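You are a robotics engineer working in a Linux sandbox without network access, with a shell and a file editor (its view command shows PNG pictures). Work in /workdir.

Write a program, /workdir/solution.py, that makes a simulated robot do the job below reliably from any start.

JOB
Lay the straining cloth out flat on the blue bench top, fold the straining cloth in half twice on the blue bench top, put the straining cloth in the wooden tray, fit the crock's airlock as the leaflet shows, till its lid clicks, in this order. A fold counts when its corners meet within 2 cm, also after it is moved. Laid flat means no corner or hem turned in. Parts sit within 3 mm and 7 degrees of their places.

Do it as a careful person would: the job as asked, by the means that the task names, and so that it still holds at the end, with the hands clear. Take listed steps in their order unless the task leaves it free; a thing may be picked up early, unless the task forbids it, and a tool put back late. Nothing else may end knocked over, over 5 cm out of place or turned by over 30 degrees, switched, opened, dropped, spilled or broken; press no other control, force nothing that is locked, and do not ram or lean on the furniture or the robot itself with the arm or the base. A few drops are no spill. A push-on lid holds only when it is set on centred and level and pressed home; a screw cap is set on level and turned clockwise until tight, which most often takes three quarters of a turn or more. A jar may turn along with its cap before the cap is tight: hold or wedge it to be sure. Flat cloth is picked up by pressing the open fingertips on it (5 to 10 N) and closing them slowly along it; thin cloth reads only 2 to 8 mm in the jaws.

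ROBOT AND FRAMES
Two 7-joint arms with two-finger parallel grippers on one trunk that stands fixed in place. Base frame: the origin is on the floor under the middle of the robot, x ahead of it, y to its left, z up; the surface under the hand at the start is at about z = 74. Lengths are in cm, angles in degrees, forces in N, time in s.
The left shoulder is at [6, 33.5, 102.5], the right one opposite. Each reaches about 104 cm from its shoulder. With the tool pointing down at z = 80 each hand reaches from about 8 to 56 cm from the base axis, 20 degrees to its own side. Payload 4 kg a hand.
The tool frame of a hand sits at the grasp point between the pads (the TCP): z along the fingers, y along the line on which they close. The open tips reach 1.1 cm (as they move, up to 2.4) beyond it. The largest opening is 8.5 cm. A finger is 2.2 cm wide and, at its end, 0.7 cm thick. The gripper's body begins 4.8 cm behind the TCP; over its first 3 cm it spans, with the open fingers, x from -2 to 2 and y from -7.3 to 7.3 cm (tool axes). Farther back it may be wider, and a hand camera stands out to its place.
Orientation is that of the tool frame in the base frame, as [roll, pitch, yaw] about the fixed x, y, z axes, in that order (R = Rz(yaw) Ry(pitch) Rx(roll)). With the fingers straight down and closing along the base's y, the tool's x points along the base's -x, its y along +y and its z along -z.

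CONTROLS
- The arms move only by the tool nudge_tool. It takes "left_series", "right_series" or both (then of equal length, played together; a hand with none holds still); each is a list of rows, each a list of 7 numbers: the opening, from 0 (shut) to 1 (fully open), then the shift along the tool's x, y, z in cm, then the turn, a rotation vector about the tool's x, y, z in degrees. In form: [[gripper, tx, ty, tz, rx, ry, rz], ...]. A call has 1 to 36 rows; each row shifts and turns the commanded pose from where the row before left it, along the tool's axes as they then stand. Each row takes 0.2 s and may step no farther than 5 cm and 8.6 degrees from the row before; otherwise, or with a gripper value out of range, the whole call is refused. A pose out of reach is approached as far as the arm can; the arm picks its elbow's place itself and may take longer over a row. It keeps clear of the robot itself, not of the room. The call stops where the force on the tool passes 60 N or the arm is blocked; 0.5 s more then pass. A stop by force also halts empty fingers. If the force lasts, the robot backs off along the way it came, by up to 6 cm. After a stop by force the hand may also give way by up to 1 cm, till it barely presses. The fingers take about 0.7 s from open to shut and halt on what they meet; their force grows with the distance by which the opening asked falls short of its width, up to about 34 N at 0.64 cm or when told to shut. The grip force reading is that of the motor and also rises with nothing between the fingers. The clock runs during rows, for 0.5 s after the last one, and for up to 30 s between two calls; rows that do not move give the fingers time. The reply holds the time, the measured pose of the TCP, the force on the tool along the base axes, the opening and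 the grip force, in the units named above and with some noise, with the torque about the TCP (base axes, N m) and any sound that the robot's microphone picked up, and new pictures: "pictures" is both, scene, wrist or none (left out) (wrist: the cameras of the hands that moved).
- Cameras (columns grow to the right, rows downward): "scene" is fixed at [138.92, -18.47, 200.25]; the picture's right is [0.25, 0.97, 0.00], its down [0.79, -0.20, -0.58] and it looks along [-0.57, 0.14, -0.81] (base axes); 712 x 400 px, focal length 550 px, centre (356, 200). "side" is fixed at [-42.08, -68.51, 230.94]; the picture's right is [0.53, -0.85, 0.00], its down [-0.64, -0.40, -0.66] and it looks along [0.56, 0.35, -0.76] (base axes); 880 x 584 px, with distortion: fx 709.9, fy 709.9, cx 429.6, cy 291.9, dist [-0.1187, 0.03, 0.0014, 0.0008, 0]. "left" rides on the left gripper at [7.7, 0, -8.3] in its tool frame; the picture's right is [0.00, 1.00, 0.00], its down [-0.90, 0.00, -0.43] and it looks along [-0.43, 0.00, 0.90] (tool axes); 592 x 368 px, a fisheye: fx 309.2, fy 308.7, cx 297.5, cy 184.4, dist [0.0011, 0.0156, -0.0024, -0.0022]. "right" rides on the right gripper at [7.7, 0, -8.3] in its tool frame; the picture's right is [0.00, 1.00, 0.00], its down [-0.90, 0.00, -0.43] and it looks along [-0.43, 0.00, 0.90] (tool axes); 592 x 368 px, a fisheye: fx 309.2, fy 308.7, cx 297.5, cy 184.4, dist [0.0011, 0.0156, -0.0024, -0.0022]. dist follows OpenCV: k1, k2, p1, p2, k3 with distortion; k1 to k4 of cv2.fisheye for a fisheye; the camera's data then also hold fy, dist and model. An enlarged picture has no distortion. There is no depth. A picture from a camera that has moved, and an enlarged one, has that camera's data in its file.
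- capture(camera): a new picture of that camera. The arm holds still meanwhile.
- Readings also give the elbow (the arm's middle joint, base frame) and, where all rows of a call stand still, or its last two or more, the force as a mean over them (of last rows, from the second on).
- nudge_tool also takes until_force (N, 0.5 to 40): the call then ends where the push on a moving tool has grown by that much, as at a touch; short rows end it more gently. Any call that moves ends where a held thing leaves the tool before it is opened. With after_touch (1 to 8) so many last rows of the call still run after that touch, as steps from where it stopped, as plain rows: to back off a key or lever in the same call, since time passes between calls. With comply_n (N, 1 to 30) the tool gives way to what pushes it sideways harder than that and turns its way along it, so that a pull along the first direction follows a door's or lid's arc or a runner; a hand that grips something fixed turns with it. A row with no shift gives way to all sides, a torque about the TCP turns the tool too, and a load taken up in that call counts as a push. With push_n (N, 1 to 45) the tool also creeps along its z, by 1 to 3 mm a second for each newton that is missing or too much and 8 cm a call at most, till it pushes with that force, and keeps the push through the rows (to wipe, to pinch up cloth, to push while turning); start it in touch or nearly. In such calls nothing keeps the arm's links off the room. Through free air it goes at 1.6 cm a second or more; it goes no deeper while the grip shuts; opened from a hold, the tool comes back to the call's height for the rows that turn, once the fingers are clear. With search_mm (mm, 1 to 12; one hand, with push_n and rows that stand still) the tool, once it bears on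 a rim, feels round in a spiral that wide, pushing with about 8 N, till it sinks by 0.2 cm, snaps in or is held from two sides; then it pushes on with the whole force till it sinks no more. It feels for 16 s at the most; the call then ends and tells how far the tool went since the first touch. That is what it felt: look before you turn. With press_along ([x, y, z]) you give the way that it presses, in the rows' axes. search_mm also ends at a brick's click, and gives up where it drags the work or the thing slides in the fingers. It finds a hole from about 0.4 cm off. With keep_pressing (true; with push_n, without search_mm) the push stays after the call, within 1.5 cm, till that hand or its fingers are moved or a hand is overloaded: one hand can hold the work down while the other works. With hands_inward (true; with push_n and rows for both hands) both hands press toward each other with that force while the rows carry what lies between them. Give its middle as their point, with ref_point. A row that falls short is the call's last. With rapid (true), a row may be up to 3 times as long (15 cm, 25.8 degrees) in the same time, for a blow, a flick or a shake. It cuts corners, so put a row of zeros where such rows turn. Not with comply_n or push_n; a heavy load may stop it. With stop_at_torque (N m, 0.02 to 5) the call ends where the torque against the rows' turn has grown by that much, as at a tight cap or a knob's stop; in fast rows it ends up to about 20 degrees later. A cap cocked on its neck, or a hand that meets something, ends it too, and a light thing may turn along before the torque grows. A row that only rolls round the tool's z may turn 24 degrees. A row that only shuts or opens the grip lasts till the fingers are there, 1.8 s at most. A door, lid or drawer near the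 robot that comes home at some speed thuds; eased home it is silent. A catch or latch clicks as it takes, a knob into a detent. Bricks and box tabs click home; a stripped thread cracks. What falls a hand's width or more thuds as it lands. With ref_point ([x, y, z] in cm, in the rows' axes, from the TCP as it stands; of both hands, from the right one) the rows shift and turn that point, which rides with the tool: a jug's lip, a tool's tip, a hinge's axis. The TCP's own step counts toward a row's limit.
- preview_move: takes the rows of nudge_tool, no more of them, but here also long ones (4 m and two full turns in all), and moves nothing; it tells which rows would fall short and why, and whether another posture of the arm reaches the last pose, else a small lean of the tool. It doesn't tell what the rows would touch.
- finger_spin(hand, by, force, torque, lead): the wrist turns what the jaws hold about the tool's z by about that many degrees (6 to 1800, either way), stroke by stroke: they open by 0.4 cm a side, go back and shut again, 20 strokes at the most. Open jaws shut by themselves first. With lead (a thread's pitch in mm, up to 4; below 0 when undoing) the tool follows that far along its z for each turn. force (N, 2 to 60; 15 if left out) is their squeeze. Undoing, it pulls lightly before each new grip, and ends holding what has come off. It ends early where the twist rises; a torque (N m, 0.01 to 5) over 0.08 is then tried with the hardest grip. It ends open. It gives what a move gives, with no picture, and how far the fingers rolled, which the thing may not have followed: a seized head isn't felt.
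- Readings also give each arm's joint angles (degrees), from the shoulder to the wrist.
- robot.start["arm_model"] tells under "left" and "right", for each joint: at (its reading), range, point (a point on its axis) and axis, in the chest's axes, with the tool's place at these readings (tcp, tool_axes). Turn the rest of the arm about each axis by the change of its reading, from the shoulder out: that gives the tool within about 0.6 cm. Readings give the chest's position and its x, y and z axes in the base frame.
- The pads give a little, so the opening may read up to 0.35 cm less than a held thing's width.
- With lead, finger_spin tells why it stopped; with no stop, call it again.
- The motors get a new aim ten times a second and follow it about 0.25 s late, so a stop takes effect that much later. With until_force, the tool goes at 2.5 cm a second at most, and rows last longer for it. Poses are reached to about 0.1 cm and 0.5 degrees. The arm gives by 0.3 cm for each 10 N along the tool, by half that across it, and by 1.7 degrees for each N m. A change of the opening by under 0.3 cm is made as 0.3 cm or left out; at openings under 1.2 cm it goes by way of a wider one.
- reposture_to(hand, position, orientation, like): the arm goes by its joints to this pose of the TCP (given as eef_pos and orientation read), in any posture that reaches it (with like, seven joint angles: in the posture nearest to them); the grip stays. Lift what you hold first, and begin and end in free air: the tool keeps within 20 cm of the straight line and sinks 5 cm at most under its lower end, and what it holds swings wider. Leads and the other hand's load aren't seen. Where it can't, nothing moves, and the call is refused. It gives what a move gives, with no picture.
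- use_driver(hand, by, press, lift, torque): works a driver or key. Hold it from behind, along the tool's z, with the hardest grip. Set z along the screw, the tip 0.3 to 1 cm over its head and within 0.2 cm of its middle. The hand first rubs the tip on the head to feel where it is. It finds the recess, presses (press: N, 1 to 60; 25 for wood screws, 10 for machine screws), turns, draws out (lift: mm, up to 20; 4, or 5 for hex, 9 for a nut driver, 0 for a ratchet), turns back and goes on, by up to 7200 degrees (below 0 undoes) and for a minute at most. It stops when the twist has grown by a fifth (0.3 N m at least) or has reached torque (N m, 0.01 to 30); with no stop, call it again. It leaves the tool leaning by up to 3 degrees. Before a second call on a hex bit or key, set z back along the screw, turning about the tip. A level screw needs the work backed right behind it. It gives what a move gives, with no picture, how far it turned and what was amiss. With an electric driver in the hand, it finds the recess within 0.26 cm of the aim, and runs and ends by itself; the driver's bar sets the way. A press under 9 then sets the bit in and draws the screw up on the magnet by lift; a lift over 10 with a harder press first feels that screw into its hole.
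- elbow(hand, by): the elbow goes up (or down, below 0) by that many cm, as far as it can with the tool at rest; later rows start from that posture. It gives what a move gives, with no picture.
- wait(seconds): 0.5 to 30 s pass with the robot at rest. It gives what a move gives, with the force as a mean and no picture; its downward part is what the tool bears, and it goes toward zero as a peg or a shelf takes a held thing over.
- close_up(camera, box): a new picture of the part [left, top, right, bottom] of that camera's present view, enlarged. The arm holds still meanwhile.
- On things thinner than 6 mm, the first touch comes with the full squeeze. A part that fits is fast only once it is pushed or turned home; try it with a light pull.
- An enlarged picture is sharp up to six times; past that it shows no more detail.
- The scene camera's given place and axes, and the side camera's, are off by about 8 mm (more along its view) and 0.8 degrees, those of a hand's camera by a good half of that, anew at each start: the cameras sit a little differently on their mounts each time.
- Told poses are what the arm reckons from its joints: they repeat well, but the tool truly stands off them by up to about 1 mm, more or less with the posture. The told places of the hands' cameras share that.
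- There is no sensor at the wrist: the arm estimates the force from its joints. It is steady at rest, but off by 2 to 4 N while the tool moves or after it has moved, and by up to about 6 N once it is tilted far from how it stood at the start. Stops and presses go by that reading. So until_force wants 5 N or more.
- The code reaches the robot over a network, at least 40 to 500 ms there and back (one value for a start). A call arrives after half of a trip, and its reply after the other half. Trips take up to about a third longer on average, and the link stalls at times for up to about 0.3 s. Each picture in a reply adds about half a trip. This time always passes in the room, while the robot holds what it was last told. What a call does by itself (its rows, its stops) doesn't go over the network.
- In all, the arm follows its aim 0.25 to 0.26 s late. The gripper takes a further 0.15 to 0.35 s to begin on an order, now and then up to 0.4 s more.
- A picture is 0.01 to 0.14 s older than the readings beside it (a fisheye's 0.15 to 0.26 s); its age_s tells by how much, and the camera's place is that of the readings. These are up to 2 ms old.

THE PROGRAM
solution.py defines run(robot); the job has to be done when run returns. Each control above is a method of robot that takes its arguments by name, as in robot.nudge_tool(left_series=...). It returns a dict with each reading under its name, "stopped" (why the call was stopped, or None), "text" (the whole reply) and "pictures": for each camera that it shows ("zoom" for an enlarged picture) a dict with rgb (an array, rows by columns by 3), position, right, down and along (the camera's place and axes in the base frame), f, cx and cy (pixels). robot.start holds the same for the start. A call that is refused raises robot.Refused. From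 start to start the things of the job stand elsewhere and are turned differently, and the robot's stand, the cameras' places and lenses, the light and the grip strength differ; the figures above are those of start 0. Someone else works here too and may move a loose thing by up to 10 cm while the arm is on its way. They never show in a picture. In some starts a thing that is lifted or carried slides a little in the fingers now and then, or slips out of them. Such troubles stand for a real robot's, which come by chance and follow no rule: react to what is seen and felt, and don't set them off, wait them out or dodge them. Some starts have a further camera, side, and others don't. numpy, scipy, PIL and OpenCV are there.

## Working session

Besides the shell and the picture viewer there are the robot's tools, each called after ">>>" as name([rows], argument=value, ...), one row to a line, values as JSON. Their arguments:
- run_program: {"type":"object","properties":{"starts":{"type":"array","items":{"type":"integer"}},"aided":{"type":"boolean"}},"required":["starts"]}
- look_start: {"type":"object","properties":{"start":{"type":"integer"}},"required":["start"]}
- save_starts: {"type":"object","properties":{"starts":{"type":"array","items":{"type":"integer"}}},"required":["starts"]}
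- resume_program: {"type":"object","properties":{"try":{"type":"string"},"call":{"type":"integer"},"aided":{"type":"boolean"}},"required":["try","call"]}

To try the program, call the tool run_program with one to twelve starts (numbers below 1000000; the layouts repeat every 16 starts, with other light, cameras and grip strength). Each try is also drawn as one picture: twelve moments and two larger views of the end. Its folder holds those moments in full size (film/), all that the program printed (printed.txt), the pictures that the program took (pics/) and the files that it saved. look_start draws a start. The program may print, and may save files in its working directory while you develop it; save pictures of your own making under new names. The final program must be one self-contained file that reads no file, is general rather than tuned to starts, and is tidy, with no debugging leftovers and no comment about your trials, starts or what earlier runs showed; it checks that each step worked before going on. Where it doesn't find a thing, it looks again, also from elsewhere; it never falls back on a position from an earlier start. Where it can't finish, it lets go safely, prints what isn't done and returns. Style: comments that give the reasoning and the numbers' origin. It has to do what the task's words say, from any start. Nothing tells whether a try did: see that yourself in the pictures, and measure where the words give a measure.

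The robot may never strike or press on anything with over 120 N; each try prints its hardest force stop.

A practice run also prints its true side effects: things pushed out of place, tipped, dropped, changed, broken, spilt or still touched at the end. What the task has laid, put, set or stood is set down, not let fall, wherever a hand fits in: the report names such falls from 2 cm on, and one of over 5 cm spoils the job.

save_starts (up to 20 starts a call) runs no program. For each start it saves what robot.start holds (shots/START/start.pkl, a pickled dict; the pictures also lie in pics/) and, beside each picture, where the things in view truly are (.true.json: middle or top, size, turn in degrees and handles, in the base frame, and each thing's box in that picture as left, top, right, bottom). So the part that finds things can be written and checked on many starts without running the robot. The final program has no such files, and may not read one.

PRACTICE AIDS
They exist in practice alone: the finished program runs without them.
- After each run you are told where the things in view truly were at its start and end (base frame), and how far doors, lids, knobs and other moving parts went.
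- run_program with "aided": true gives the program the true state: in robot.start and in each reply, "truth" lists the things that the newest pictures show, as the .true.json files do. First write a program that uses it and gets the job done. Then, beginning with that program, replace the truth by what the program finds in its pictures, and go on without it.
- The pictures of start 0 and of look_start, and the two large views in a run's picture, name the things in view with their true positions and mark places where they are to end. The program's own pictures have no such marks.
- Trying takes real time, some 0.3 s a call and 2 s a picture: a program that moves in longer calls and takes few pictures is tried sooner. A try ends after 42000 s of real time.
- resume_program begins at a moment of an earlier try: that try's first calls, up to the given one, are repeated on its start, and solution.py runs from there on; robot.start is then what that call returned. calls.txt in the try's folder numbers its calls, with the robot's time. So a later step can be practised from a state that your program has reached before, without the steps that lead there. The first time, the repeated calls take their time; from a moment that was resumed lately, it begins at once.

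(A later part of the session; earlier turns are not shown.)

```bash
cd /workdir; for s in 2 7 12 9 14 5 4 51 55 1 6 13; do echo "== $s"; grep -E '^(Laying|Starting|The fingers|Stopped|CRASH|CLOTH FAILED|MISSES|FAR|Trouble|TimeoutError)' runs/021_start$s/log.txt | cut -c1-150; grep FRONT runs/021_start$s/log.txt | tail -1 | sed 's/.*) \[/[/' | cut -c1-200; done
```

```text
== 2
FAR left [67.32 -7.64] was [70.32 -7.34] TRUE [[61.2, -8.3, 84.6], [67.3, -7.8, 74.1], [67.8, -47.1, 74.1], [61.1, -46.2, 85.6]] top 85.6 open 0.51
FAR right [ 67.7  -47.35] was [ 69.7  -47.15] TRUE [[61.1, -8.3, 84.6], [67.3, -7.8, 74.1], [67.8, -47.1, 74.1], [61.1, -46.2, 85.6]] top 85.6 open 0.
MISSES [0.92 0.48 1.   1.04] [0.4  0.37]
FAR left [ 72.2 -11.2] was [ 75.2 -10.8] TRUE [[65.3, -11.7, 86.0], [65.7, -11.7, 86.4], [72.0, -11.3, 74.1], [72.1, -12.0, 74.3]] top 87.8 open 0.25
MISSES [0.85 0.78] [0.98]
['hem', 'faces', 'left']
== 7
FAR left [77.63  8.51] was [79.43  8.91] TRUE [[77.3, 8.6, 74.1], [77.7, -26.1, 74.1], [70.2, -25.0, 86.4], [69.7, 7.9, 86.2]] top 86.4 open 0.52
FAR right [ 77.65 -26.33] was [ 79.95 -25.53] TRUE [[77.3, 8.6, 74.1], [77.7, -26.1, 74.1], [70.2, -25.0, 86.4], [69.7, 7.9, 86.2]] top 86.4 open 0.52
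MISSES [0.38 1.1  0.18 0.94] [0.36 0.19]
FAR left [72.98  8.06] was [74.78  8.26] TRUE [[65.9, 7.5, 85.6], [72.4, 8.2, 74.1], [72.4, 8.2, 74.3], [65.2, 8.1, 85.3]] top 85.6 open 0.26
MISSES [0.43 0.25] [1.27]
['hem']
== 12
FAR left [76.73 -7.39] was [79.53 -7.99] TRUE [[69.9, -8.8, 86.3], [69.7, -41.8, 86.6], [77.2, -42.1, 74.7], [76.8, -7.7, 74.2]] top 86.6 open 0.5
FAR right [ 77.52 -42.19] was [ 79.82 -42.29] TRUE [[69.9, -8.8, 86.3], [69.7, -41.8, 86.7], [77.2, -42.1, 74.7], [76.8, -7.7, 74.2]] top 86.7 open 0.
MISSES [0.48 1.15 0.14 1.3 ] [0.43 0.1 ]
FAR left [ 72.21 -10.06] was [74.71 -9.86] TRUE [[65.5, -10.1, 85.5], [72.2, -10.3, 74.4], [72.3, -10.5, 74.3], [65.9, -10.5, 85.6]] top 85.9 open 0.2
MISSES [0.68 0.53] [1.71]
Starting over with the cloth: the cloth does not lie folded in the tray
Starting over with the cloth: the cloth is not to be seen on the bench
Starting over with the cloth: the cloth is not to be seen on the bench
CLOTH FAILED Traceback (most recent call last):
['hem', 'faces']
== 9
FAR left [67.85 -6.67] was [70.25 -6.27] TRUE [[61.1, -45.4, 85.6], [67.5, -46.1, 74.1], [67.6, -7.0, 74.6], [61.2, -7.4, 84.9]] top 85.6 open 0.5
FAR right [ 67.49 -46.21] was [ 69.89 -45.91] TRUE [[61.0, -45.4, 85.5], [67.5, -46.1, 74.1], [67.6, -7.0, 74.6], [61.2, -7.4, 84.9]] top 85.5 open 0.
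MISSES [0.5  0.55 1.04 0.86] [0.37 0.34]
FAR left [ 72.26 -10.21] was [74.66 -9.51] TRUE [[72.2, -11.2, 74.6], [71.9, -10.5, 74.1], [65.4, -10.7, 86.5], [64.9, -10.2, 86.3]] top 87.4 open 0.2
MISSES [1.48 0.24] [1.49]
CLOTH FAILED Traceback (most recent call last):
TimeoutError: cap
TimeoutError: cap
CRASH Traceback (most recent call last):
TimeoutError: cap
['hem', 'near', 'faces', 'left']
== 14
FAR left [77.77 -7.76] was [79.57 -8.46] TRUE [[69.7, -9.2, 87.1], [69.7, -41.1, 86.7], [77.1, -42.0, 74.2], [77.1, -7.8, 74.3]] top 87.1 open 0.51
FAR right [ 77.05 -42.33] was [ 79.45 -42.63] TRUE [[69.7, -9.2, 87.1], [69.7, -41.1, 86.7], [77.1, -42.0, 74.2], [77.1, -7.8, 74.3]] top 87.1 open 0.
MISSES [0.4  0.8  0.01 0.88] [0.33 0.26]
FAR left [ 72.89 -15.12] was [ 74.49 -14.82] TRUE [[64.8, -14.7, 85.5], [72.2, -15.2, 74.3], [72.4, -15.6, 74.2], [64.6, -14.7, 85.5]] top 85.7 open 0
MISSES [0.59 2.26] [2.13]
Starting over with the cloth: the corners of the fold do not meet
Laying the cloth flat: a move was stopped: out of reach
CLOTH FAILED Traceback (most recent call last):
TimeoutError: cloth cap
FRONT None ['hem', 'hem', 'hem', 'hem', 'hem', 'hem']
== 5
FAR left [67.41 -2.53] was [69.41 -2.73] TRUE [[60.9, -3.4, 85.1], [67.5, -2.6, 74.1], [67.5, -41.7, 74.2], [60.9, -40.6, 84.8]] top 85.1 open 0.5
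FAR right [ 67.44 -41.93] was [ 69.54 -41.93] TRUE [[60.8, -3.4, 85.1], [67.5, -2.6, 74.1], [67.5, -41.7, 74.2], [60.9, -40.6, 84.9]] top 85.1 open 0.
MISSES [ 0.64 -0.01  0.24  0.2 ] [0.24 0.35]
FAR left [72.01 -4.76] was [74.31 -4.66] TRUE [[65.1, -5.2, 86.6], [65.0, -5.1, 86.6], [71.9, -4.6, 74.1], [71.6, -5.2, 75.3]] top 87.1 open 0.25
MISSES [ 1.27 -0.09] [0.9]
['hem', 'faces', 'left']
== 4
FAR left [72.92 -0.15] was [74.82 -0.85] TRUE [[72.4, -0.4, 74.3], [72.4, -34.8, 74.2], [64.8, -34.1, 86.2], [65.1, -1.6, 86.9]] top 86.9 open 0.51
FAR right [ 72.5  -34.91] was [ 74.7  -35.21] TRUE [[72.4, -0.4, 74.3], [72.4, -34.8, 74.2], [64.8, -34.1, 86.2], [65.1, -1.6, 86.9]] top 86.9 open 0.
MISSES [0.4  0.89 0.4  1.02] [0.18 0.29]
FAR left [67.41 -4.04] was [69.61 -4.44] TRUE [[60.8, -5.1, 85.5], [67.4, -4.5, 74.2], [66.7, -4.2, 74.3], [60.7, -5.2, 85.2]] top 85.5 open 0.25
MISSES [1.18 0.39] [0.93]
['hem']
== 51
FAR left [72.86 -3.77] was [74.76 -4.87] TRUE [[65.1, -5.3, 86.6], [64.9, -38.4, 86.4], [72.5, -38.5, 74.4], [72.5, -4.0, 74.1]] top 86.6 open 0.53
FAR right [ 72.63 -38.88] was [ 74.83 -39.18] TRUE [[65.1, -5.3, 86.6], [64.9, -38.4, 86.4], [72.5, -38.5, 74.4], [72.5, -4.0, 74.1]] top 86.6 open 0.
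MISSES [ 0.28  0.77 -0.05  0.9 ] [0.82 0.21]
FAR left [67.47 -4.67] was [69.97 -4.87] TRUE [[60.5, -5.1, 84.9], [67.0, -4.7, 74.2], [67.3, -5.2, 74.1], [60.9, -5.4, 85.2]] top 85.6 open 0.25
MISSES [1.23 0.11] [0.81]
['hem', 'left', 'faces', 'right']
== 55
FAR left [78.08  8.25] was [79.98  8.35] TRUE [[70.4, 7.9, 86.9], [70.2, -25.1, 86.4], [77.1, -25.9, 74.1], [77.5, 8.4, 74.1]] top 86.9 open 0.51
FAR right [ 77.1  -26.21] was [ 79.8  -26.11] TRUE [[70.4, 7.9, 86.9], [70.2, -25.1, 86.4], [77.1, -25.9, 74.1], [77.5, 8.4, 74.1]] top 86.9 open 0.51
MISSES [0.4  0.24 0.1  0.99] [0.52 0.71]
FAR left [72.83  5.7 ] was [74.83  5.5 ] TRUE [[66.2, 5.0, 85.6], [71.9, 5.9, 74.2], [72.3, 4.8, 74.1], [66.1, 4.9, 85.7]] top 85.7 open 0.26
MISSES [ 0.9  -0.47] [0.82]
['hem', 'faces']
== 1
FAR left [67.58 -2.15] was [70.08 -1.45] TRUE [[67.2, -2.4, 74.3], [67.3, -36.7, 74.2], [60.5, -35.5, 86.8], [60.0, -2.4, 86.0]] top 86.8 open 0.51
FAR right [ 67.43 -36.92] was [ 69.93 -35.92] TRUE [[67.2, -2.4, 74.3], [67.3, -36.7, 74.2], [60.5, -35.5, 86.8], [60.0, -2.4, 86.0]] top 86.8 open 0.
MISSES [0.31 0.99 0.41 1.26] [0.11 0.05]
FAR left [62.45 -1.33] was [64.85 -1.03] TRUE [[56.5, -2.4, 85.1], [62.1, -1.5, 74.1], [62.2, -1.6, 74.3], [55.7, -1.7, 84.8]] top 85.9 open 0.26
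MISSES [0.5  1.04] [0.59]
['hem', 'faces']
== 6
FAR left [63.39 -3.48] was [65.19 -3.48] TRUE [[55.8, -42.2, 85.1], [62.6, -42.7, 74.1], [62.9, -3.5, 74.3], [55.7, -4.0, 84.8]] top 85.1 open 0.51
FAR right [ 62.48 -42.93] was [ 64.68 -42.93] TRUE [[55.8, -42.2, 85.1], [62.6, -42.7, 74.1], [62.9, -3.5, 74.3], [55.7, -3.9, 84.8]] top 85.1 open 0.
MISSES [1.04 0.73 0.66 0.41] [0.77 0.3 ]
FAR left [67.77 -4.57] was [69.67 -4.27] TRUE [[67.1, -4.7, 74.3], [67.0, -4.6, 74.1], [59.8, -4.8, 86.5], [59.8, -5.3, 86.0]] top 87.4 open 0.26
MISSES [0.81 0.96] [1.17]
['hem', 'left']
== 13
FAR left [63.01 -8.34] was [64.61 -8.34] TRUE [[56.1, -9.1, 85.1], [62.4, -8.2, 74.1], [62.5, -47.7, 74.1], [56.0, -46.8, 85.0]] top 85.1 open 0.51
FAR right [ 62.43 -48.01] was [ 64.63 -47.81] TRUE [[56.1, -9.2, 85.1], [62.4, -8.2, 74.1], [62.5, -47.7, 74.1], [56.0, -46.8, 85.0]] top 85.1 open 0.
MISSES [0.68 0.46 0.49 0.79] [0.46 0.26]
FAR left [ 67.96 -11.53] was [ 69.46 -11.03] TRUE [[59.8, -11.3, 86.6], [60.3, -11.9, 86.6], [67.0, -11.4, 74.1], [67.1, -11.6, 74.2]] top 87.0 open 0
MISSES [1.67 0.34] [1.48]
['hem', 'faces', 'left']
```

```bash
cd /workdir; wc -l src/*; cat src/h_cloth.py
```

```text
   233 src/a_geom.py
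   160 src/b_arms.py
   197 src/c_see.py
   144 src/d_find.py
    44 src/e_circle.py
   145 src/f_cloth_see.py
   142 src/g_site.py
   570 src/h_cloth.py
   369 src/i_airlock.py
    46 src/j_run.py
  2050 total
# -------------------------------------------------------------------------------------- handling the cloth

# A pinch from above crumples what it takes, so it serves only to open the heap. For the rest the cloth is slid
# over the bench's edge and taken by its faces, the fingers pointing along that edge.
PINCH = 5.0                             # opening that gathers enough cloth to hold
BEFORE_EDGE = FINGER_HALF + 0.3         # from the bench's edge to the middle of the fingers
LOW_DIP = 22                            # of the fingers, beside the bench
HIGH_DIPS = 50, 58, 66                  # with the hand's body over it; the steeper, the more the corners curl
TOE = 7                                 # keeps the hand's body clear of the bench's edge
LAYER = 0.2                             # the cloth's thickness
MISS = 2.0                              # from the task
AJAR = 1.5                              # opening for pressing: shut fingertips would nip the top layer
PULL = 2.5                              # takes out the ridge that shutting on an edge throws up
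ROLLED = -162                           # the held edge turned over, as far as the last joint allows

Pinch = namedtuple('Pinch', 'cost xy azimuth way inward')

# A grip by the faces: how far the cloth overhangs, how far the fingertips reach in from its side, how much each
# hand then gives in (shutting draws the cloth taut), the opening, how high over the bench the fingers meet, and
# how high they let go. That is where the slack just lets the edge sag onto what is below: any lower, it buckles
# and creases at the fingertips, and the corners stay curled.
Grip = namedtuple('Grip', 'overhang bite slack opening height release')
SINGLE = Grip(2.0, 2.5, 0.4, 6.5, 0.2, 1.4)     # most of a finger's width; more than that droops and gets creased
DOUBLE = Grip(2.5, 2.5, 0.5, 6.5, 0.3, 1.9)     # for a layer that lies back a little
PACKET = Grip(2.7, 3.2, 0.5, 7.5, 0.5, 3.0)     # deeper still, and wider, for the bend
BEND = 1.7                              # height of a fold's round bend


def face_approach(hand, xy, opening):
    """From above to beside the cloth. Tipping over far from the body leads the wrist round its limits."""
    x, y = xy
    s = SIDE[hand]
    return [dipped(hand, lambda dip: tip_at(tip, sideways(hand, dip, 0, toe), opening), dip) for tip, dip, toe in (
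        ((58, y + 14 * s, 99), 48, 0), ((55, y + 4 * s, 96), 27, 0), ((max(46, x + 6), y + 4 * s, 93), LOW_DIP, 0),
        ((max(38, x + 2), y + 3.5 * s, TOP + 14), LOW_DIP, -2), ((x - 1.3, y + 3 * s, TOP + 8), LOW_DIP, -4),
        ((x - 1.3, y + 3 * s, TOP + 3), LOW_DIP, 2), ((x - 1, y + 3 * s, TOP - 0.4), LOW_DIP, TOE))]


def face_closing(hand, xy, grip):
    """In over the corner and shut. The hand gives way meanwhile, so the lower fingertip rises straight up."""
    R, dip = sideways(hand, LOW_DIP, 0, TOE), math.radians(LOW_DIP)
    gaps = [grip.opening * k for k in (1, 0.8, 0.62, 0.45, 0.28, 0.14, 0)]

    def place(gap):
        inward = gap / 2 * math.sin(dip) + (TIP - tip_length(gap)) * math.cos(dip)
        return np.r_[xy + inward * unit(R[:2, 2]), TOP + grip.height - 0.09 * gap]

    # The fingers follow an order about a row later than the arm.
    return ([tip_at(place(gaps[0]), R, gaps[0], 4)]
            + [tip_at(place(was), R, gap) for was, gap in zip(gaps, gaps[1:] + [0])] + [Way(rows=2)])


def face_hold(hand, xy, height, dip, roll, toe=0):
    tip = np.r_[xy, TOP + height]
    return dipped(hand, lambda dip: above(xy, height, within_reach(hand, tip, sideways(hand, dip, roll, toe), AHEAD)),
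                  dip)


def face_release(hand, way, gap=2.0):
    """Open, and draw the lower finger out from under the cloth."""
    return [Way(way.p + aside * SIDE[hand] * LEFT + up * UP, way.R, gap, rows)
            for aside, up, rows in ((0, 0, 5), (2.8, 0.7, 4), (3.4, 4, 1))]


def fold_ways(hand, start, end, last, dip):
    """An arch a little inside the half circle, so the cloth is never taut; the hand rolls over with the edge."""
    arch = [(-0.9, 0.24), (-0.7, 0.56), (-0.35, 0.82), (0, 0.93), (0.35, 0.82), (0.7, 0.52), (0.92, 0.27), (1, 0)]
    return [face_hold(hand, start + (end - start) * (1 + along) / 2, max(last, height * distance(start, end) / 2),
                      np.interp(k, [0.4, 0.9], [LOW_DIP, dip]), max(ROLLED, -198 * k), TOE * (0.5 - 1.5 * k))
            for k, (along, height) in zip(np.arange(1, 9) / 8, arch)]


def draw_places(depth, last):
    """Drawing the cloth up over the bench's edge strokes it out. x from that edge and height of the grips, in two
    stages: hanging free and lowered in front of the bench, then drawn in until the tail lies 1 cm inside the edge.
    """
    return [(-3.2, 39), (-3.2, 14)], [(3, 4.5), (20, 4), (depth - 0.2, 4), (depth + 0.8, 2.5), (depth + 0.8, last)]


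def pinch_choices(hand, cloth, target, closing, posts, turn=0.0):
    """Ways to pinch as near to target as both fingers land on cloth, if possible along closing; best first.

    turn is how far the cloth will be turned afterward.
    """
    spots, choices = target + grid(7, 0.35), []
    for azimuth in range(-90, 91, 15):
        wide, along = heading(azimuth), heading(azimuth + 90)
        feet = np.array([s * (PINCH / 2 + 0.6) * along + k * wide for s in (1, 0, -1) for k in (-0.7, 0.7)])
        off = distance(spots, target) + 20 * (1 - cloth.plan.at(cloth.mask, spots[:, None] + feet).min(1))
        xy = spots[off.argmin()]
        for lean in (-15, 0, 15, 25, 35, 45):
            way = touching(xy, 0, downward(azimuth, lean), PINCH)
            cost = (off.min() + 2.5 * abs(wide @ closing) + 0.02 * abs(lean - 10) + 0.004 * abs(azimuth + turn)
                    + 3 * strain(hand, way) + 2 * max(0, 1.5 - clearance(way, posts)))
            choices.append(Pinch(cost, xy, azimuth, way, along * np.sign(along @ (cloth.centre - xy))))
    return sorted(choices, key=lambda choice: choice.cost)[:30]


def pinch_pair(cloth, targets, posts):
    """Cost and pinches of the best way to take hold at two targets, each a place and a direction of closing."""
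    turn = wrap(90 - angle_of(targets[0][0] - targets[1][0]))
    lefts, rights = (pinch_choices(hand, cloth, *target, posts, turn) for hand, target in zip(HANDS, targets))
    best, right_arms = (np.inf, None), [arm_balls('right', right.way) for right in rights]
    for left in lefts:
        left_arm = arm_balls('left', left.way)
        for right, right_arm in zip(rights, right_arms):
            if left.cost + right.cost < best[0]:
                room = arms_apart(left_arm, right_arm)
                cost = left.cost + right.cost + 2 * max(0, 4 - room)
                if room > 1.5 and cost < best[0]:
                    best = (cost, {'left': left, 'right': right})
    return best


class ClothWork:
    """Laying flat, folding and putting away, all done in one lane of the bench."""

    def __init__(self, site):
        self.site, self.arms, self.edge = site, site.arms, site.bench.edge
        self.lane = self.dip = None
        self.choose_lane(LENGTH, WIDTH)

    def choose_lane(self, depth, width):
        """y of the lane: as far left, for the left arm's reach, as leaves that hand room by the small things."""
        middle, posts = (self.site.bench.left + self.site.bench.right) / 2, posts_of(self.site.things)
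        # The right half of the bench is free, and 6 cm more; that has to hold the cloth, or the tray once it is
        # folded. Farther right, the other hand would meet the tray at the far end of a cloth that lies lengthwise.
        lanes = middle - np.arange(13 if width > 25 else 7, 21 if depth == LENGTH else 24)
        reach = depth if depth > 25 else 1.5 * depth + 10                   # the packet goes on into the tray

        def room(lane, dip):
            start = np.array([self.edge - BEFORE_EDGE, lane + width / 2 - SINGLE.bite + 1])
            draw = [face_hold('left', start + (reach + 2.2 - x, 0), SINGLE.release, dip, ROLLED, -TOE)
                    for x in (0, 3.5, 7, 12, 18, 24)]
            ways = face_approach('left', start, SINGLE.opening) + draw
            if depth > 25:
                ways += fold_ways('left', start - (PULL, 0), start + (depth - 1.2 - PULL, 0), SINGLE.release, dip)
            ways += [way for held in (draw[0], draw[1], ways[-1]) for way in face_release('left', held)]
            return min(1.3, min(clearance(way, posts) for way in ways))

        _, self.lane, self.dip = max((room(lane, dip) - 0.07 * dip, lane, dip) for lane in lanes for dip in HIGH_DIPS)

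    def both(self, ways, hands=HANDS):
        return {hand: ways(hand) for hand in hands}

    def down(self, hands):
        return unit(np.mean([-self.arms.R[hand][2] for hand in hands], 0)).tolist()

    def holders(self):
        return [hand for hand in HANDS if self.arms.opening[hand] == 0 and self.arms.gap(hand) > 0.05]

    def check_hold(self):
        if len(self.holders()) < 2:
            raise Trouble('a hand does not hold the cloth')

    def width(self):
        return distance(self.arms.tip('left'), self.arms.tip('right'))

    # ---- sliding

    def slide(self, spots, pivot, target, turn):
        """Press the cloth at two spots, and move it so that pivot goes to target."""
        arms = self.arms

        def pose(hand, k, height, dip):
            xy = pivot + (target - pivot) * k + spun(spots[hand] - pivot, turn * k)
            R = turned(UP, turn * (k - 0.5)) @ sideways(hand, dip)
            return touching(xy, height, within_reach(hand, np.r_[xy, TOP + height], R), AJAR)

        dip = max((80, 70, 60),
                  key=lambda dip: min(4, arms_apart(*(arm_balls(hand, pose(hand, 1, 0, dip)) for hand in HANDS))))
        arms.go(self.both(lambda hand: [arms.raised(hand, 95)] + [pose(hand, 0, z, dip) for z in (20, 3)]))
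        arms.play(self.both(lambda hand: [pose(hand, 0, 0.7, dip)]), 1.1)
        steps = np.linspace(0, 1, int(abs(turn) / 5) + 2)[1:]
        # The force reading is off by up to 4 N, and with less than 3 N the fingers slip on the cloth.
        stopped = arms.play(self.both(lambda hand: [Way(rows=8)] + [pose(hand, k, 0.7, dip) for k in steps] + [Way()]),
                            1.5, push_n=8, press_along=self.down(HANDS))
        apart = unit(arms.p['left'] - arms.p['right'])
        arms.play(self.both(lambda hand: [arms.shifted(hand, 1.5 * UP),
                                          arms.shifted(hand, 6 * UP + 2 * SIDE[hand] * apart)]))
        self.site.cloth_y += target[1] - pivot[1]
        peek('slid')  #DEV
        if stopped:
            raise Trouble('sliding the cloth was stopped')

    def quarter_turn(self, outline):
        """Turn the folded cloth to the left.

        Each hand presses near the side that goes ahead, so nothing buckles. On the small packet the hands would
        cross that way, but it is stiff enough to be pressed by its other diagonal.
        """
        middle, (depth, width) = outline.corners.mean(0), outline.size
        self.choose_lane(width, depth)
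        spot = spun((5 - depth / 2, width / 2 - 5) if width > 25 else (5, 5), outline.angle)
        self.slide(self.both(lambda hand: middle + SIDE[hand] * spot), middle,
                   np.array([self.edge + 3 + width / 2, self.lane]), 90 - outline.angle)
        return self.see(outline.size[::-1])

    def slide_near_side(self, outline, x):
        """Bring the near side to x, square and into the lane, each hand leading with the side that goes ahead."""
        left, right = outline.corners[:2]
        near, angle = (left + right) / 2, angle_of(left - right) - 90 if outline.size[1] > 23 else outline.angle
        spots = {}
        for hand, corner, gap in zip(HANDS, outline.corners, outline.gaps[::-1]):
            along = 6.5 if corner[0] > x - 0.9 else max(6.5, outline.size[0] - gap - 6.5)
            spots[hand] = corner + spun((along, -4.5 * SIDE[hand]), angle)
        self.slide(spots, near, np.array([x, np.clip(near[1], self.lane - 2, self.lane)]), -angle)

    def see(self, size):
        """The outline of the cloth, which has to be a rectangle of this size."""
        cloth = self.site.see_cloth()
        outline = cloth.outline([size])
        note(cloth, outline)  #DEV
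        if outline.spill > 3 or outline.gaps[2:].max() > 3:
            raise Trouble('the cloth has lost its shape')
        return outline

    def see_front(self, size):
        cloth = self.site.see_cloth()
        note(cloth, cloth.front(size[0]))  #DEV
        return cloth.front(size[0])

    def at_edge(self, outline, overhang, see):
        """Slide the cloth so that it overhangs. Returns the outline there.

        What overhangs droops out of sight, so the amount has to come from the slide, which is good to 3 mm, and
        that has to begin with the near side wholly on the bench.
        """
        self.choose_lane(*outline.size)
        for _ in range(6):
            x = outline.corners[:2, 0]
            on_bench = x.min() > self.edge + 0.3
            self.slide_near_side(outline, self.edge - overhang if on_bench else x.mean() + 4.5)
            outline = see(outline.size)
            over = self.edge - outline.corners[:2, 0]
            if on_bench and over.min() > -0.1 and over.max() < overhang + 1.3:
                return outline
        raise Trouble("the cloth would not slide to the bench's edge")

    def turn_back(self, outline, k):
        """A pinch can leave a corner creased over. One hand holds the cloth down and the other strokes it back."""
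        arms, corner = self.arms, outline.corners[k]
        hand, other = HANDS if k in (0, 3) else HANDS[::-1]
        inward = unit(outline.corners[k - 1] - corner) + unit(outline.corners[k - 3] - corner)

        def pose(hand, inside, height):
            xy = corner + inside * inward
            return touching(xy, height, within_reach(hand, np.r_[xy, TOP + height], sideways(hand, 70)), AJAR)

        arms.go({each: [arms.raised(each, 95), pose(each, inside, 20), pose(each, inside, 3)]
                 for each, inside in ((hand, 3.3), (other, 15))})
        arms.play({other: [pose(other, 15, 0.7)]}, 1.1)
        arms.play({other: [Way(rows=8)]}, push_n=7, press_along=self.down([other]), keep_pressing=True)
        peek('pinned')  #DEV
        arms.play({hand: [pose(hand, 3.3, LAYER + 0.15), pose(hand, -0.5, LAYER), pose(hand, -1, 3)]}, 0.7)
        arms.play(self.both(lambda each: [arms.shifted(each, 1.5 * UP), arms.shifted(each, 7 * UP)]))

    # ---- taking hold and letting go

    def take_corners(self, outline, grip, see, meanwhile=None):
        """Take the near corners by their faces. Returns the outline at that time and where the fingertips belong."""
< truncated lines 274-319 >
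...taying put, so that only the rim is drawn in."""
        arms = self.arms

        def pose(hand, height, attempt=0):
            return touching(pinches[hand].xy + 0.7 * attempt * pinches[hand].inward, height, pinches[hand].way.R, PINCH)

        def high(hand):
            xy = pinches[hand].xy
            return above(xy, 22, within_reach(hand, np.r_[xy, TOP + 22], pinches[hand].way.R), PINCH)

        def stroke(hand):
            inward, fingers = np.r_[pinches[hand].inward, 0], arms.R[hand][:, 2]
            return [Way(rows=4)] + [
                arms.shifted(hand, inward * (PINCH - gap) / 2 - fingers * (tip_length(gap) - tip_length(PINCH)), gap)
                for gap in np.linspace(PINCH, 0, 9)[1:]] + [Way(rows=2)]

        empty = list(pinches)
        arms.go(self.both(lambda hand: [arms.raised(hand, 98), high(hand), pose(hand, 10)], empty))
        for attempt in range(3):
            arms.play(self.both(lambda hand: [pose(hand, 2.5, attempt)], empty), 3)
            arms.play(self.both(lambda hand: [pose(hand, 0.45, attempt)], empty), 1.1)
            arms.play(self.both(stroke, empty), push_n=7 + attempt, press_along=self.down(empty))
            arms.play(self.both(lambda hand: [arms.shifted(hand, 0.25 * UP)], empty))
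            arms.squeeze(empty)
            empty = [hand for hand in empty if arms.gap(hand) < 0.18]       # two layers read 0.24 or more
            if not empty:
                return
            arms.play(self.both(lambda hand: [Way(gap=3), arms.shifted(hand, 2 * UP, PINCH)], empty))
        self.let_go(pinches)
        raise Trouble('the pinch took no cloth')

    def let_go(self, hands):
        """Open outward, so that the inner finger doesn't push the cloth, and rise."""
        arms = self.arms
        arms.play(self.both(lambda hand: [arms.shifted(hand, 1.7 * SIDE[hand] * LEFT + z * UP, 3.4, rows)
                                          for z, rows in ((0, 3), (0, 1), (2, 2), (6, 1))], hands))

    def carried(self, hand, x, height, width, azimuth=0.0):
        xy = np.array([self.edge + x, self.lane + SIDE[hand] * width / 2])
        R = sideways(hand, 80, -SIDE[hand] * azimuth)
        return above(xy, height, within_reach(hand, np.r_[xy, TOP + height], R))

    def lay_down(self):
        """Lift whatever is held clear, and lay it down along the lane. This also gives a heap a new shape."""
        arms, hands = self.arms, self.holders()
        idle = [hand for hand in HANDS if hand not in hands]
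        if idle:
            arms.play(self.both(lambda hand: [Way(gap=3.4), arms.shifted(hand, 4 * SIDE[hand] * LEFT + 3 * UP)], idle))
            arms.rest(idle)
        if hands:
            width = min(self.width(), 24) if len(hands) == 2 else 8
            x = min(14, np.mean([arms.tip(hand)[0] for hand in hands]) - self.edge)
            before_tray = self.site.tray.centre[1] > self.lane - 15
            for stage in ([(x, 46)], [(8, 46), (8, 3)] if before_tray else [(14, 46), (22, 20), (32, 3)]):
                arms.play(self.both(lambda hand: [self.carried(hand, *place, width) for place in stage], hands), 3)
            self.let_go(hands)
            self.site.cloth_y = self.lane
            arms.rest()

    # ---- laying flat

    def pinch_pass(self, pinches):
        """Pinch with both hands, stretch the cloth between them and draw it over the edge."""
        arms = self.arms
        self.choose_lane(LENGTH, WIDTH)
        self.pinch(pinches)
        left, right = (pinches[hand].xy for hand in HANDS)
        width, x = np.clip(self.width(), 10, 24), (left[0] + right[0]) / 2 - self.edge
        turn = wrap(90 - angle_of(left - right))

        def pose(hand, x, height):
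            untwisted = pinches[hand].azimuth + turn        # more than a quarter turn from there rolls the side in
            return self.carried(hand, x, height, width, np.clip(0, untwisted - 90, untwisted + 90))

        arms.go(self.both(lambda hand: [arms.shifted(hand, 5 * UP), pose(hand, x / 2 + 5, 24), pose(hand, 10, 39)]),
                4, 0.8)
        self.check_hold()
        apart = LEFT * (33 - width) / 2
        arms.play(self.both(lambda hand: [arms.shifted(hand, SIDE[hand] * apart)]), 0.5, until_force=6)
        width = self.width() - 0.8
        arms.squeeze(HANDS)
        self.check_hold()
        peek('taut')  #DEV
        for stage, step in zip(draw_places(LENGTH, 0.4), (3.5, 2.5)):
            arms.go(self.both(lambda hand: [pose(hand, *place) for place in stage]), step, 1)
            self.check_hold()
        self.let_go(HANDS)
        self.site.cloth_y = self.lane

    def draw_by_faces(self, tips, lane, hang, draw):
        """Lift what is held by its faces, hang it in front of the bench and draw it in, as draw_places tells."""
        arms, half = self.arms, (tips['left'][1] - tips['right'][1]) / 2

        def pose(hand, x, height, dip, roll):
            y = np.interp(height, [22, 39], [lane, max(lane, -20)])         # high up, the right wrist needs that
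            return face_hold(hand, np.array([self.edge + x, y + half * SIDE[hand]]), height, dip, roll, -TOE)

        lift = [(0, 7, LOW_DIP, -20), (1, 14, 24, -45), (2, 22, 26, -70), (-1, 31, 28, -90)]
        arms.go_warily(self.both(lambda hand: [pose(hand, *place) for place in lift if place[1] <= hang[0][1]]), 2.5)
        self.check_hold()
        arms.go_warily(self.both(lambda hand: [pose(hand, *place, 30, -90) for place in hang]), 3.5)
        self.check_hold()
        peek('hung')  #DEV
        arms.go(self.both(lambda hand: [pose(hand, *place, self.dip, ROLLED) for place in draw]), 2.5, 1)
        self.check_hold()

    def face_pass(self, front):
        """Take the near corners by their faces and draw the cloth over the edge."""
        tips = self.take_corners(front, SINGLE._replace(slack=0.2), self.see_front)[1]
        self.draw_by_faces(tips, self.lane, *draw_places(front.size[0], SINGLE.release))
        self.let_go_of_faces()

    def reshuffle(self, cloth):
        """Lift the cloth by the point that sticks out most, which is likely to be a corner."""
        target = cloth.rim[distance(cloth.rim, cloth.centre).argmax()]
        best = self.both(lambda hand: pinch_choices(hand, cloth, target, unit(target - cloth.centre),
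                                                    self.site.posts())[0])
        hand = min(HANDS, key=lambda hand: best[hand].cost)
        self.arms.rest()
        self.pinch({hand: best[hand]})
        self.arms.play({hand: [self.arms.shifted(hand, 5 * UP)]})
        self.lay_down()

    def best_side(self, cloth, outline, tried):
        """The side that is most nearly all there, and pinches at its ends. The far one was held last: least likely."""
        posts, options = self.site.posts(), []
        if outline is None:                             # too crumpled to show its shape, but stripes mark the hems
            ends = cloth.hem_ends()
            if ends:
                options.append((*pinch_pair(cloth, [(end, across(run)) for end, run in ends], posts), 'hem'))
        else:
            for side, ends in {'near': [0, 1], 'right': [1, 2], 'left': [3, 0], 'far': [3, 2]}.items():
                cost, pinches = pinch_pair(cloth, [(outline.tips[k], unit(outline.corners[k] - cloth.centre))
                                                   for k in ends], posts)
                missing = distance(*outline.corners[ends]) - distance(*outline.tips[ends])
                cost = missing + 0.2 * outline.gaps[ends].sum() + cost / 3 + 3 * tried.count(side) + 4 * (side == 'far')
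                options.append((cost, pinches, side))
        print('SIDES', [(side, round(float(cost), 1)) for cost, _, side in options])  #DEV
        _, pinches, side = min(options, key=lambda option: option[0], default=(0, None, None))
        return side, pinches

    def lay_flat(self):
        """Returns the outline once all four corners show and every side has its length.

        A pass straightens the side that hangs down, but not one beside it that is turned in. Pinches keep turning
        sides in, so the faces are taken whenever the near side is straight, even if that holds such a flap fast:
        the next pass, by another side, then lets it hang.
        """
        best, moves, since = 0, [], 0                   # since counts the moves when the cloth last got more open
        for _ in range(20):
            cloth = self.site.see_cloth()
            outline = cloth.outline(WHOLE) if cloth.open >= 0.45 else None
            note(cloth, outline)  #DEV
            if cloth.open > best + 0.03:
                best, since = cloth.open, len(moves)
            # Clean corners read within 0.5 cm of the rectangle's, turned ones 1.2 or more. Between lie those
            # that keep a curl, and these have to do once stroking hasn't taken it out.
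            allowed = min(1.1, 0.8 + 0.1 * moves.count('stroke'))
            spread = outline and outline.spill < 2 and max(np.tile(outline.size[::-1], 2) - sides_of(outline)) < 1.3
            if spread and outline.gaps.max() <= allowed:
                return outline
            front = cloth.front(outline.size[0]) if cloth.open > 0.55 else None
            print('FRONT', front and (front.angle, front.size, front.gaps), moves)  #DEV
            repeats = 3 if front and front.size[1] > outline.size[1] - 2 else 1
            try:
                if len(moves) - since > 6:
                    best = 0
                    self.reshuffle(cloth)
                elif spread and outline.gaps.max() < 2.2 and moves[-1:] == ['faces']:
                    moves.append('stroke')
                    for k in np.flatnonzero(outline.gaps > allowed):
                        self.turn_back(outline, k)
                elif (front and front.gaps[:2].max() < 1.7 and front.size[1] > 23
                      and moves[-repeats:] != ['faces'] * repeats):
                    moves.append('faces')
                    self.face_pass(front)
                else:
                    side, pinches = self.best_side(cloth, outline, moves[since:])
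                    moves.append(side)
                    if pinches:
                        self.pinch_pass(pinches)
                    else:
                        self.reshuffle(cloth)
            except Trouble as trouble:
                print('Laying the cloth flat:', trouble)
                self.lay_down()
        raise Trouble('the cloth would not lie flat')

    # ---- folding and putting away

    def fold(self, outline, grip):
        """Fold the near side onto the far one. Returns the new outline."""
        arms, second = self.arms, grip is DOUBLE
        outline, tips = self.take_corners(outline, grip, self.see)
        tips = self.both(lambda hand: tips[hand] - (PULL, 0))
        far, forward = dict(zip(HANDS, outline.corners[:1:-1] - (PULL, 0))), heading(outline.angle)
        # What lies beyond the fingers, and the length that the raised edge gives back as it settles.
        short = grip.overhang - BEFORE_EDGE + (0.3 if second else 0.8)

        def ways(hand):
            if second and hand == 'right':              # all four corners meet on the left; here lie the bends
                width = distance(*tips.values())
                return fold_ways(hand, tips[hand], far['left'] - short * forward
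                                 - (grip.bite + grip.slack + width) * across(forward), BEND + 1, self.dip)
            return fold_ways(hand, tips[hand], far[hand] - short * forward
                             - (grip.bite + grip.slack) * SIDE[hand] * across(forward), grip.release, self.dip)

        arms.go(self.both(lambda hand: [face_hold(hand, tips[hand], 0.6, LOW_DIP, 0, TOE / 2)]), 0.7, 1)
        peek('pulled')  #DEV
        arms.go_warily(self.both(lambda hand: ways(hand)[:4]), 2.5)
        self.check_hold()
        arms.go(self.both(lambda hand: ways(hand)[4:5]), 2, 0.7); wrists('arch4')  #DEV
        arms.go(self.both(lambda hand: ways(hand)[4:6]), 2, 0.7)
        # The far corners have moved with the pull. From here each hand's camera sees its own.
        counting = ['left'] if second else HANDS
        for hand in counting:
            far[hand] = corner_near(self.site.eyes.whole(hand), far[hand], -forward, -SIDE[hand] * across(forward))
            print('FAR', hand, far[hand], 'was', outline.corners[3 - HANDS.index(hand)], _cloth())  #DEV
        arms.go(self.both(lambda hand: ways(hand)[6:]), 1.5, 0.4)
        self.check_hold()
        self.let_go_of_faces(bend=second)
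        folded = self.see(outline.size * (0.5, 1))
        # Corners that miss each other by d make the whole wider by d, or deeper by half of it; the bend takes 1 cm.
        # One that goes too far also shows as such.
        misses = sides_of(folded) * (1, 2, 1, 2) + (0, 1, 0, 1) - np.tile(outline.size[::-1], 2)
        if second:
            misses = [sides_of(folded)[2] - sides_of(outline)[2], misses[3]]
        beyond = [distance(corner, far[hand]) for hand, corner in zip(counting, folded.corners[:1:-1])]
        print('MISSES', np.array(misses), np.array(beyond))  #DEV
        if max(*misses, *beyond) > MISS:
            raise Trouble('the corners of the fold do not meet')
        return folded

    def fold_twice(self, outline):
        return self.fold(self.quarter_turn(self.fold(outline, SINGLE)), DOUBLE)

    def put_in_tray(self, packet):
        """Turn the packet so that the left hand can hold its four corners together, and draw it in over the wall."""
        site, packet = self.site, self.quarter_turn(packet)
        depth = packet.size[0]
        behind = self.edge - PACKET.overhang + depth + 2.5 + TRAY_SIDE / 2
        tips = self.take_corners(packet, PACKET, self.see_front, lambda: site.move_tray((behind, self.lane), 0))[1]
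        (x, y), wall = site.tray.centre - (self.edge, 0), TRAY_TOP - TOP
        end = x + depth / 2 - (PACKET.overhang - BEFORE_EDGE) - 1          # settling gives back 1 cm
        self.draw_by_faces(tips, y - 0.5, [(-3.2, 22), (-3.2, 13)],
                           [(3, wall + 2), (x - 7, wall + 2), (end - 1, wall + 1), (end, PACKET.release)])
        self.let_go_of_faces(bend=True)
        self.check_in_tray(packet.size)

    def check_in_tray(self, size):
        self.site.see_tray()
        tray = self.site.tray
        picture = self.site.eyes.enlarged('right', np.r_[tray.centre, TRAY_FLOOR], 16)
        plan = Plan(picture, tray.centre, 16, TRAY_FLOOR + 0.6)
        mask = cloth_mask(plan, abs(spun(plan.points - tray.centre, -tray.angle)).max(2) < TRAY_SIDE / 2)
        cloth = None if mask is None else Cloth(plan, mask)
        outline = cloth and cloth.outline([size])
        note(cloth, outline); oblique(self.site, outline)  #DEV
        if not outline or outline.spill > 2.5 or outline.gaps.max() > 2.5:
            if cloth:
                self.reshuffle(cloth)                   # this puts it back on the bench
            raise Trouble('the cloth does not lie folded in the tray')
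```

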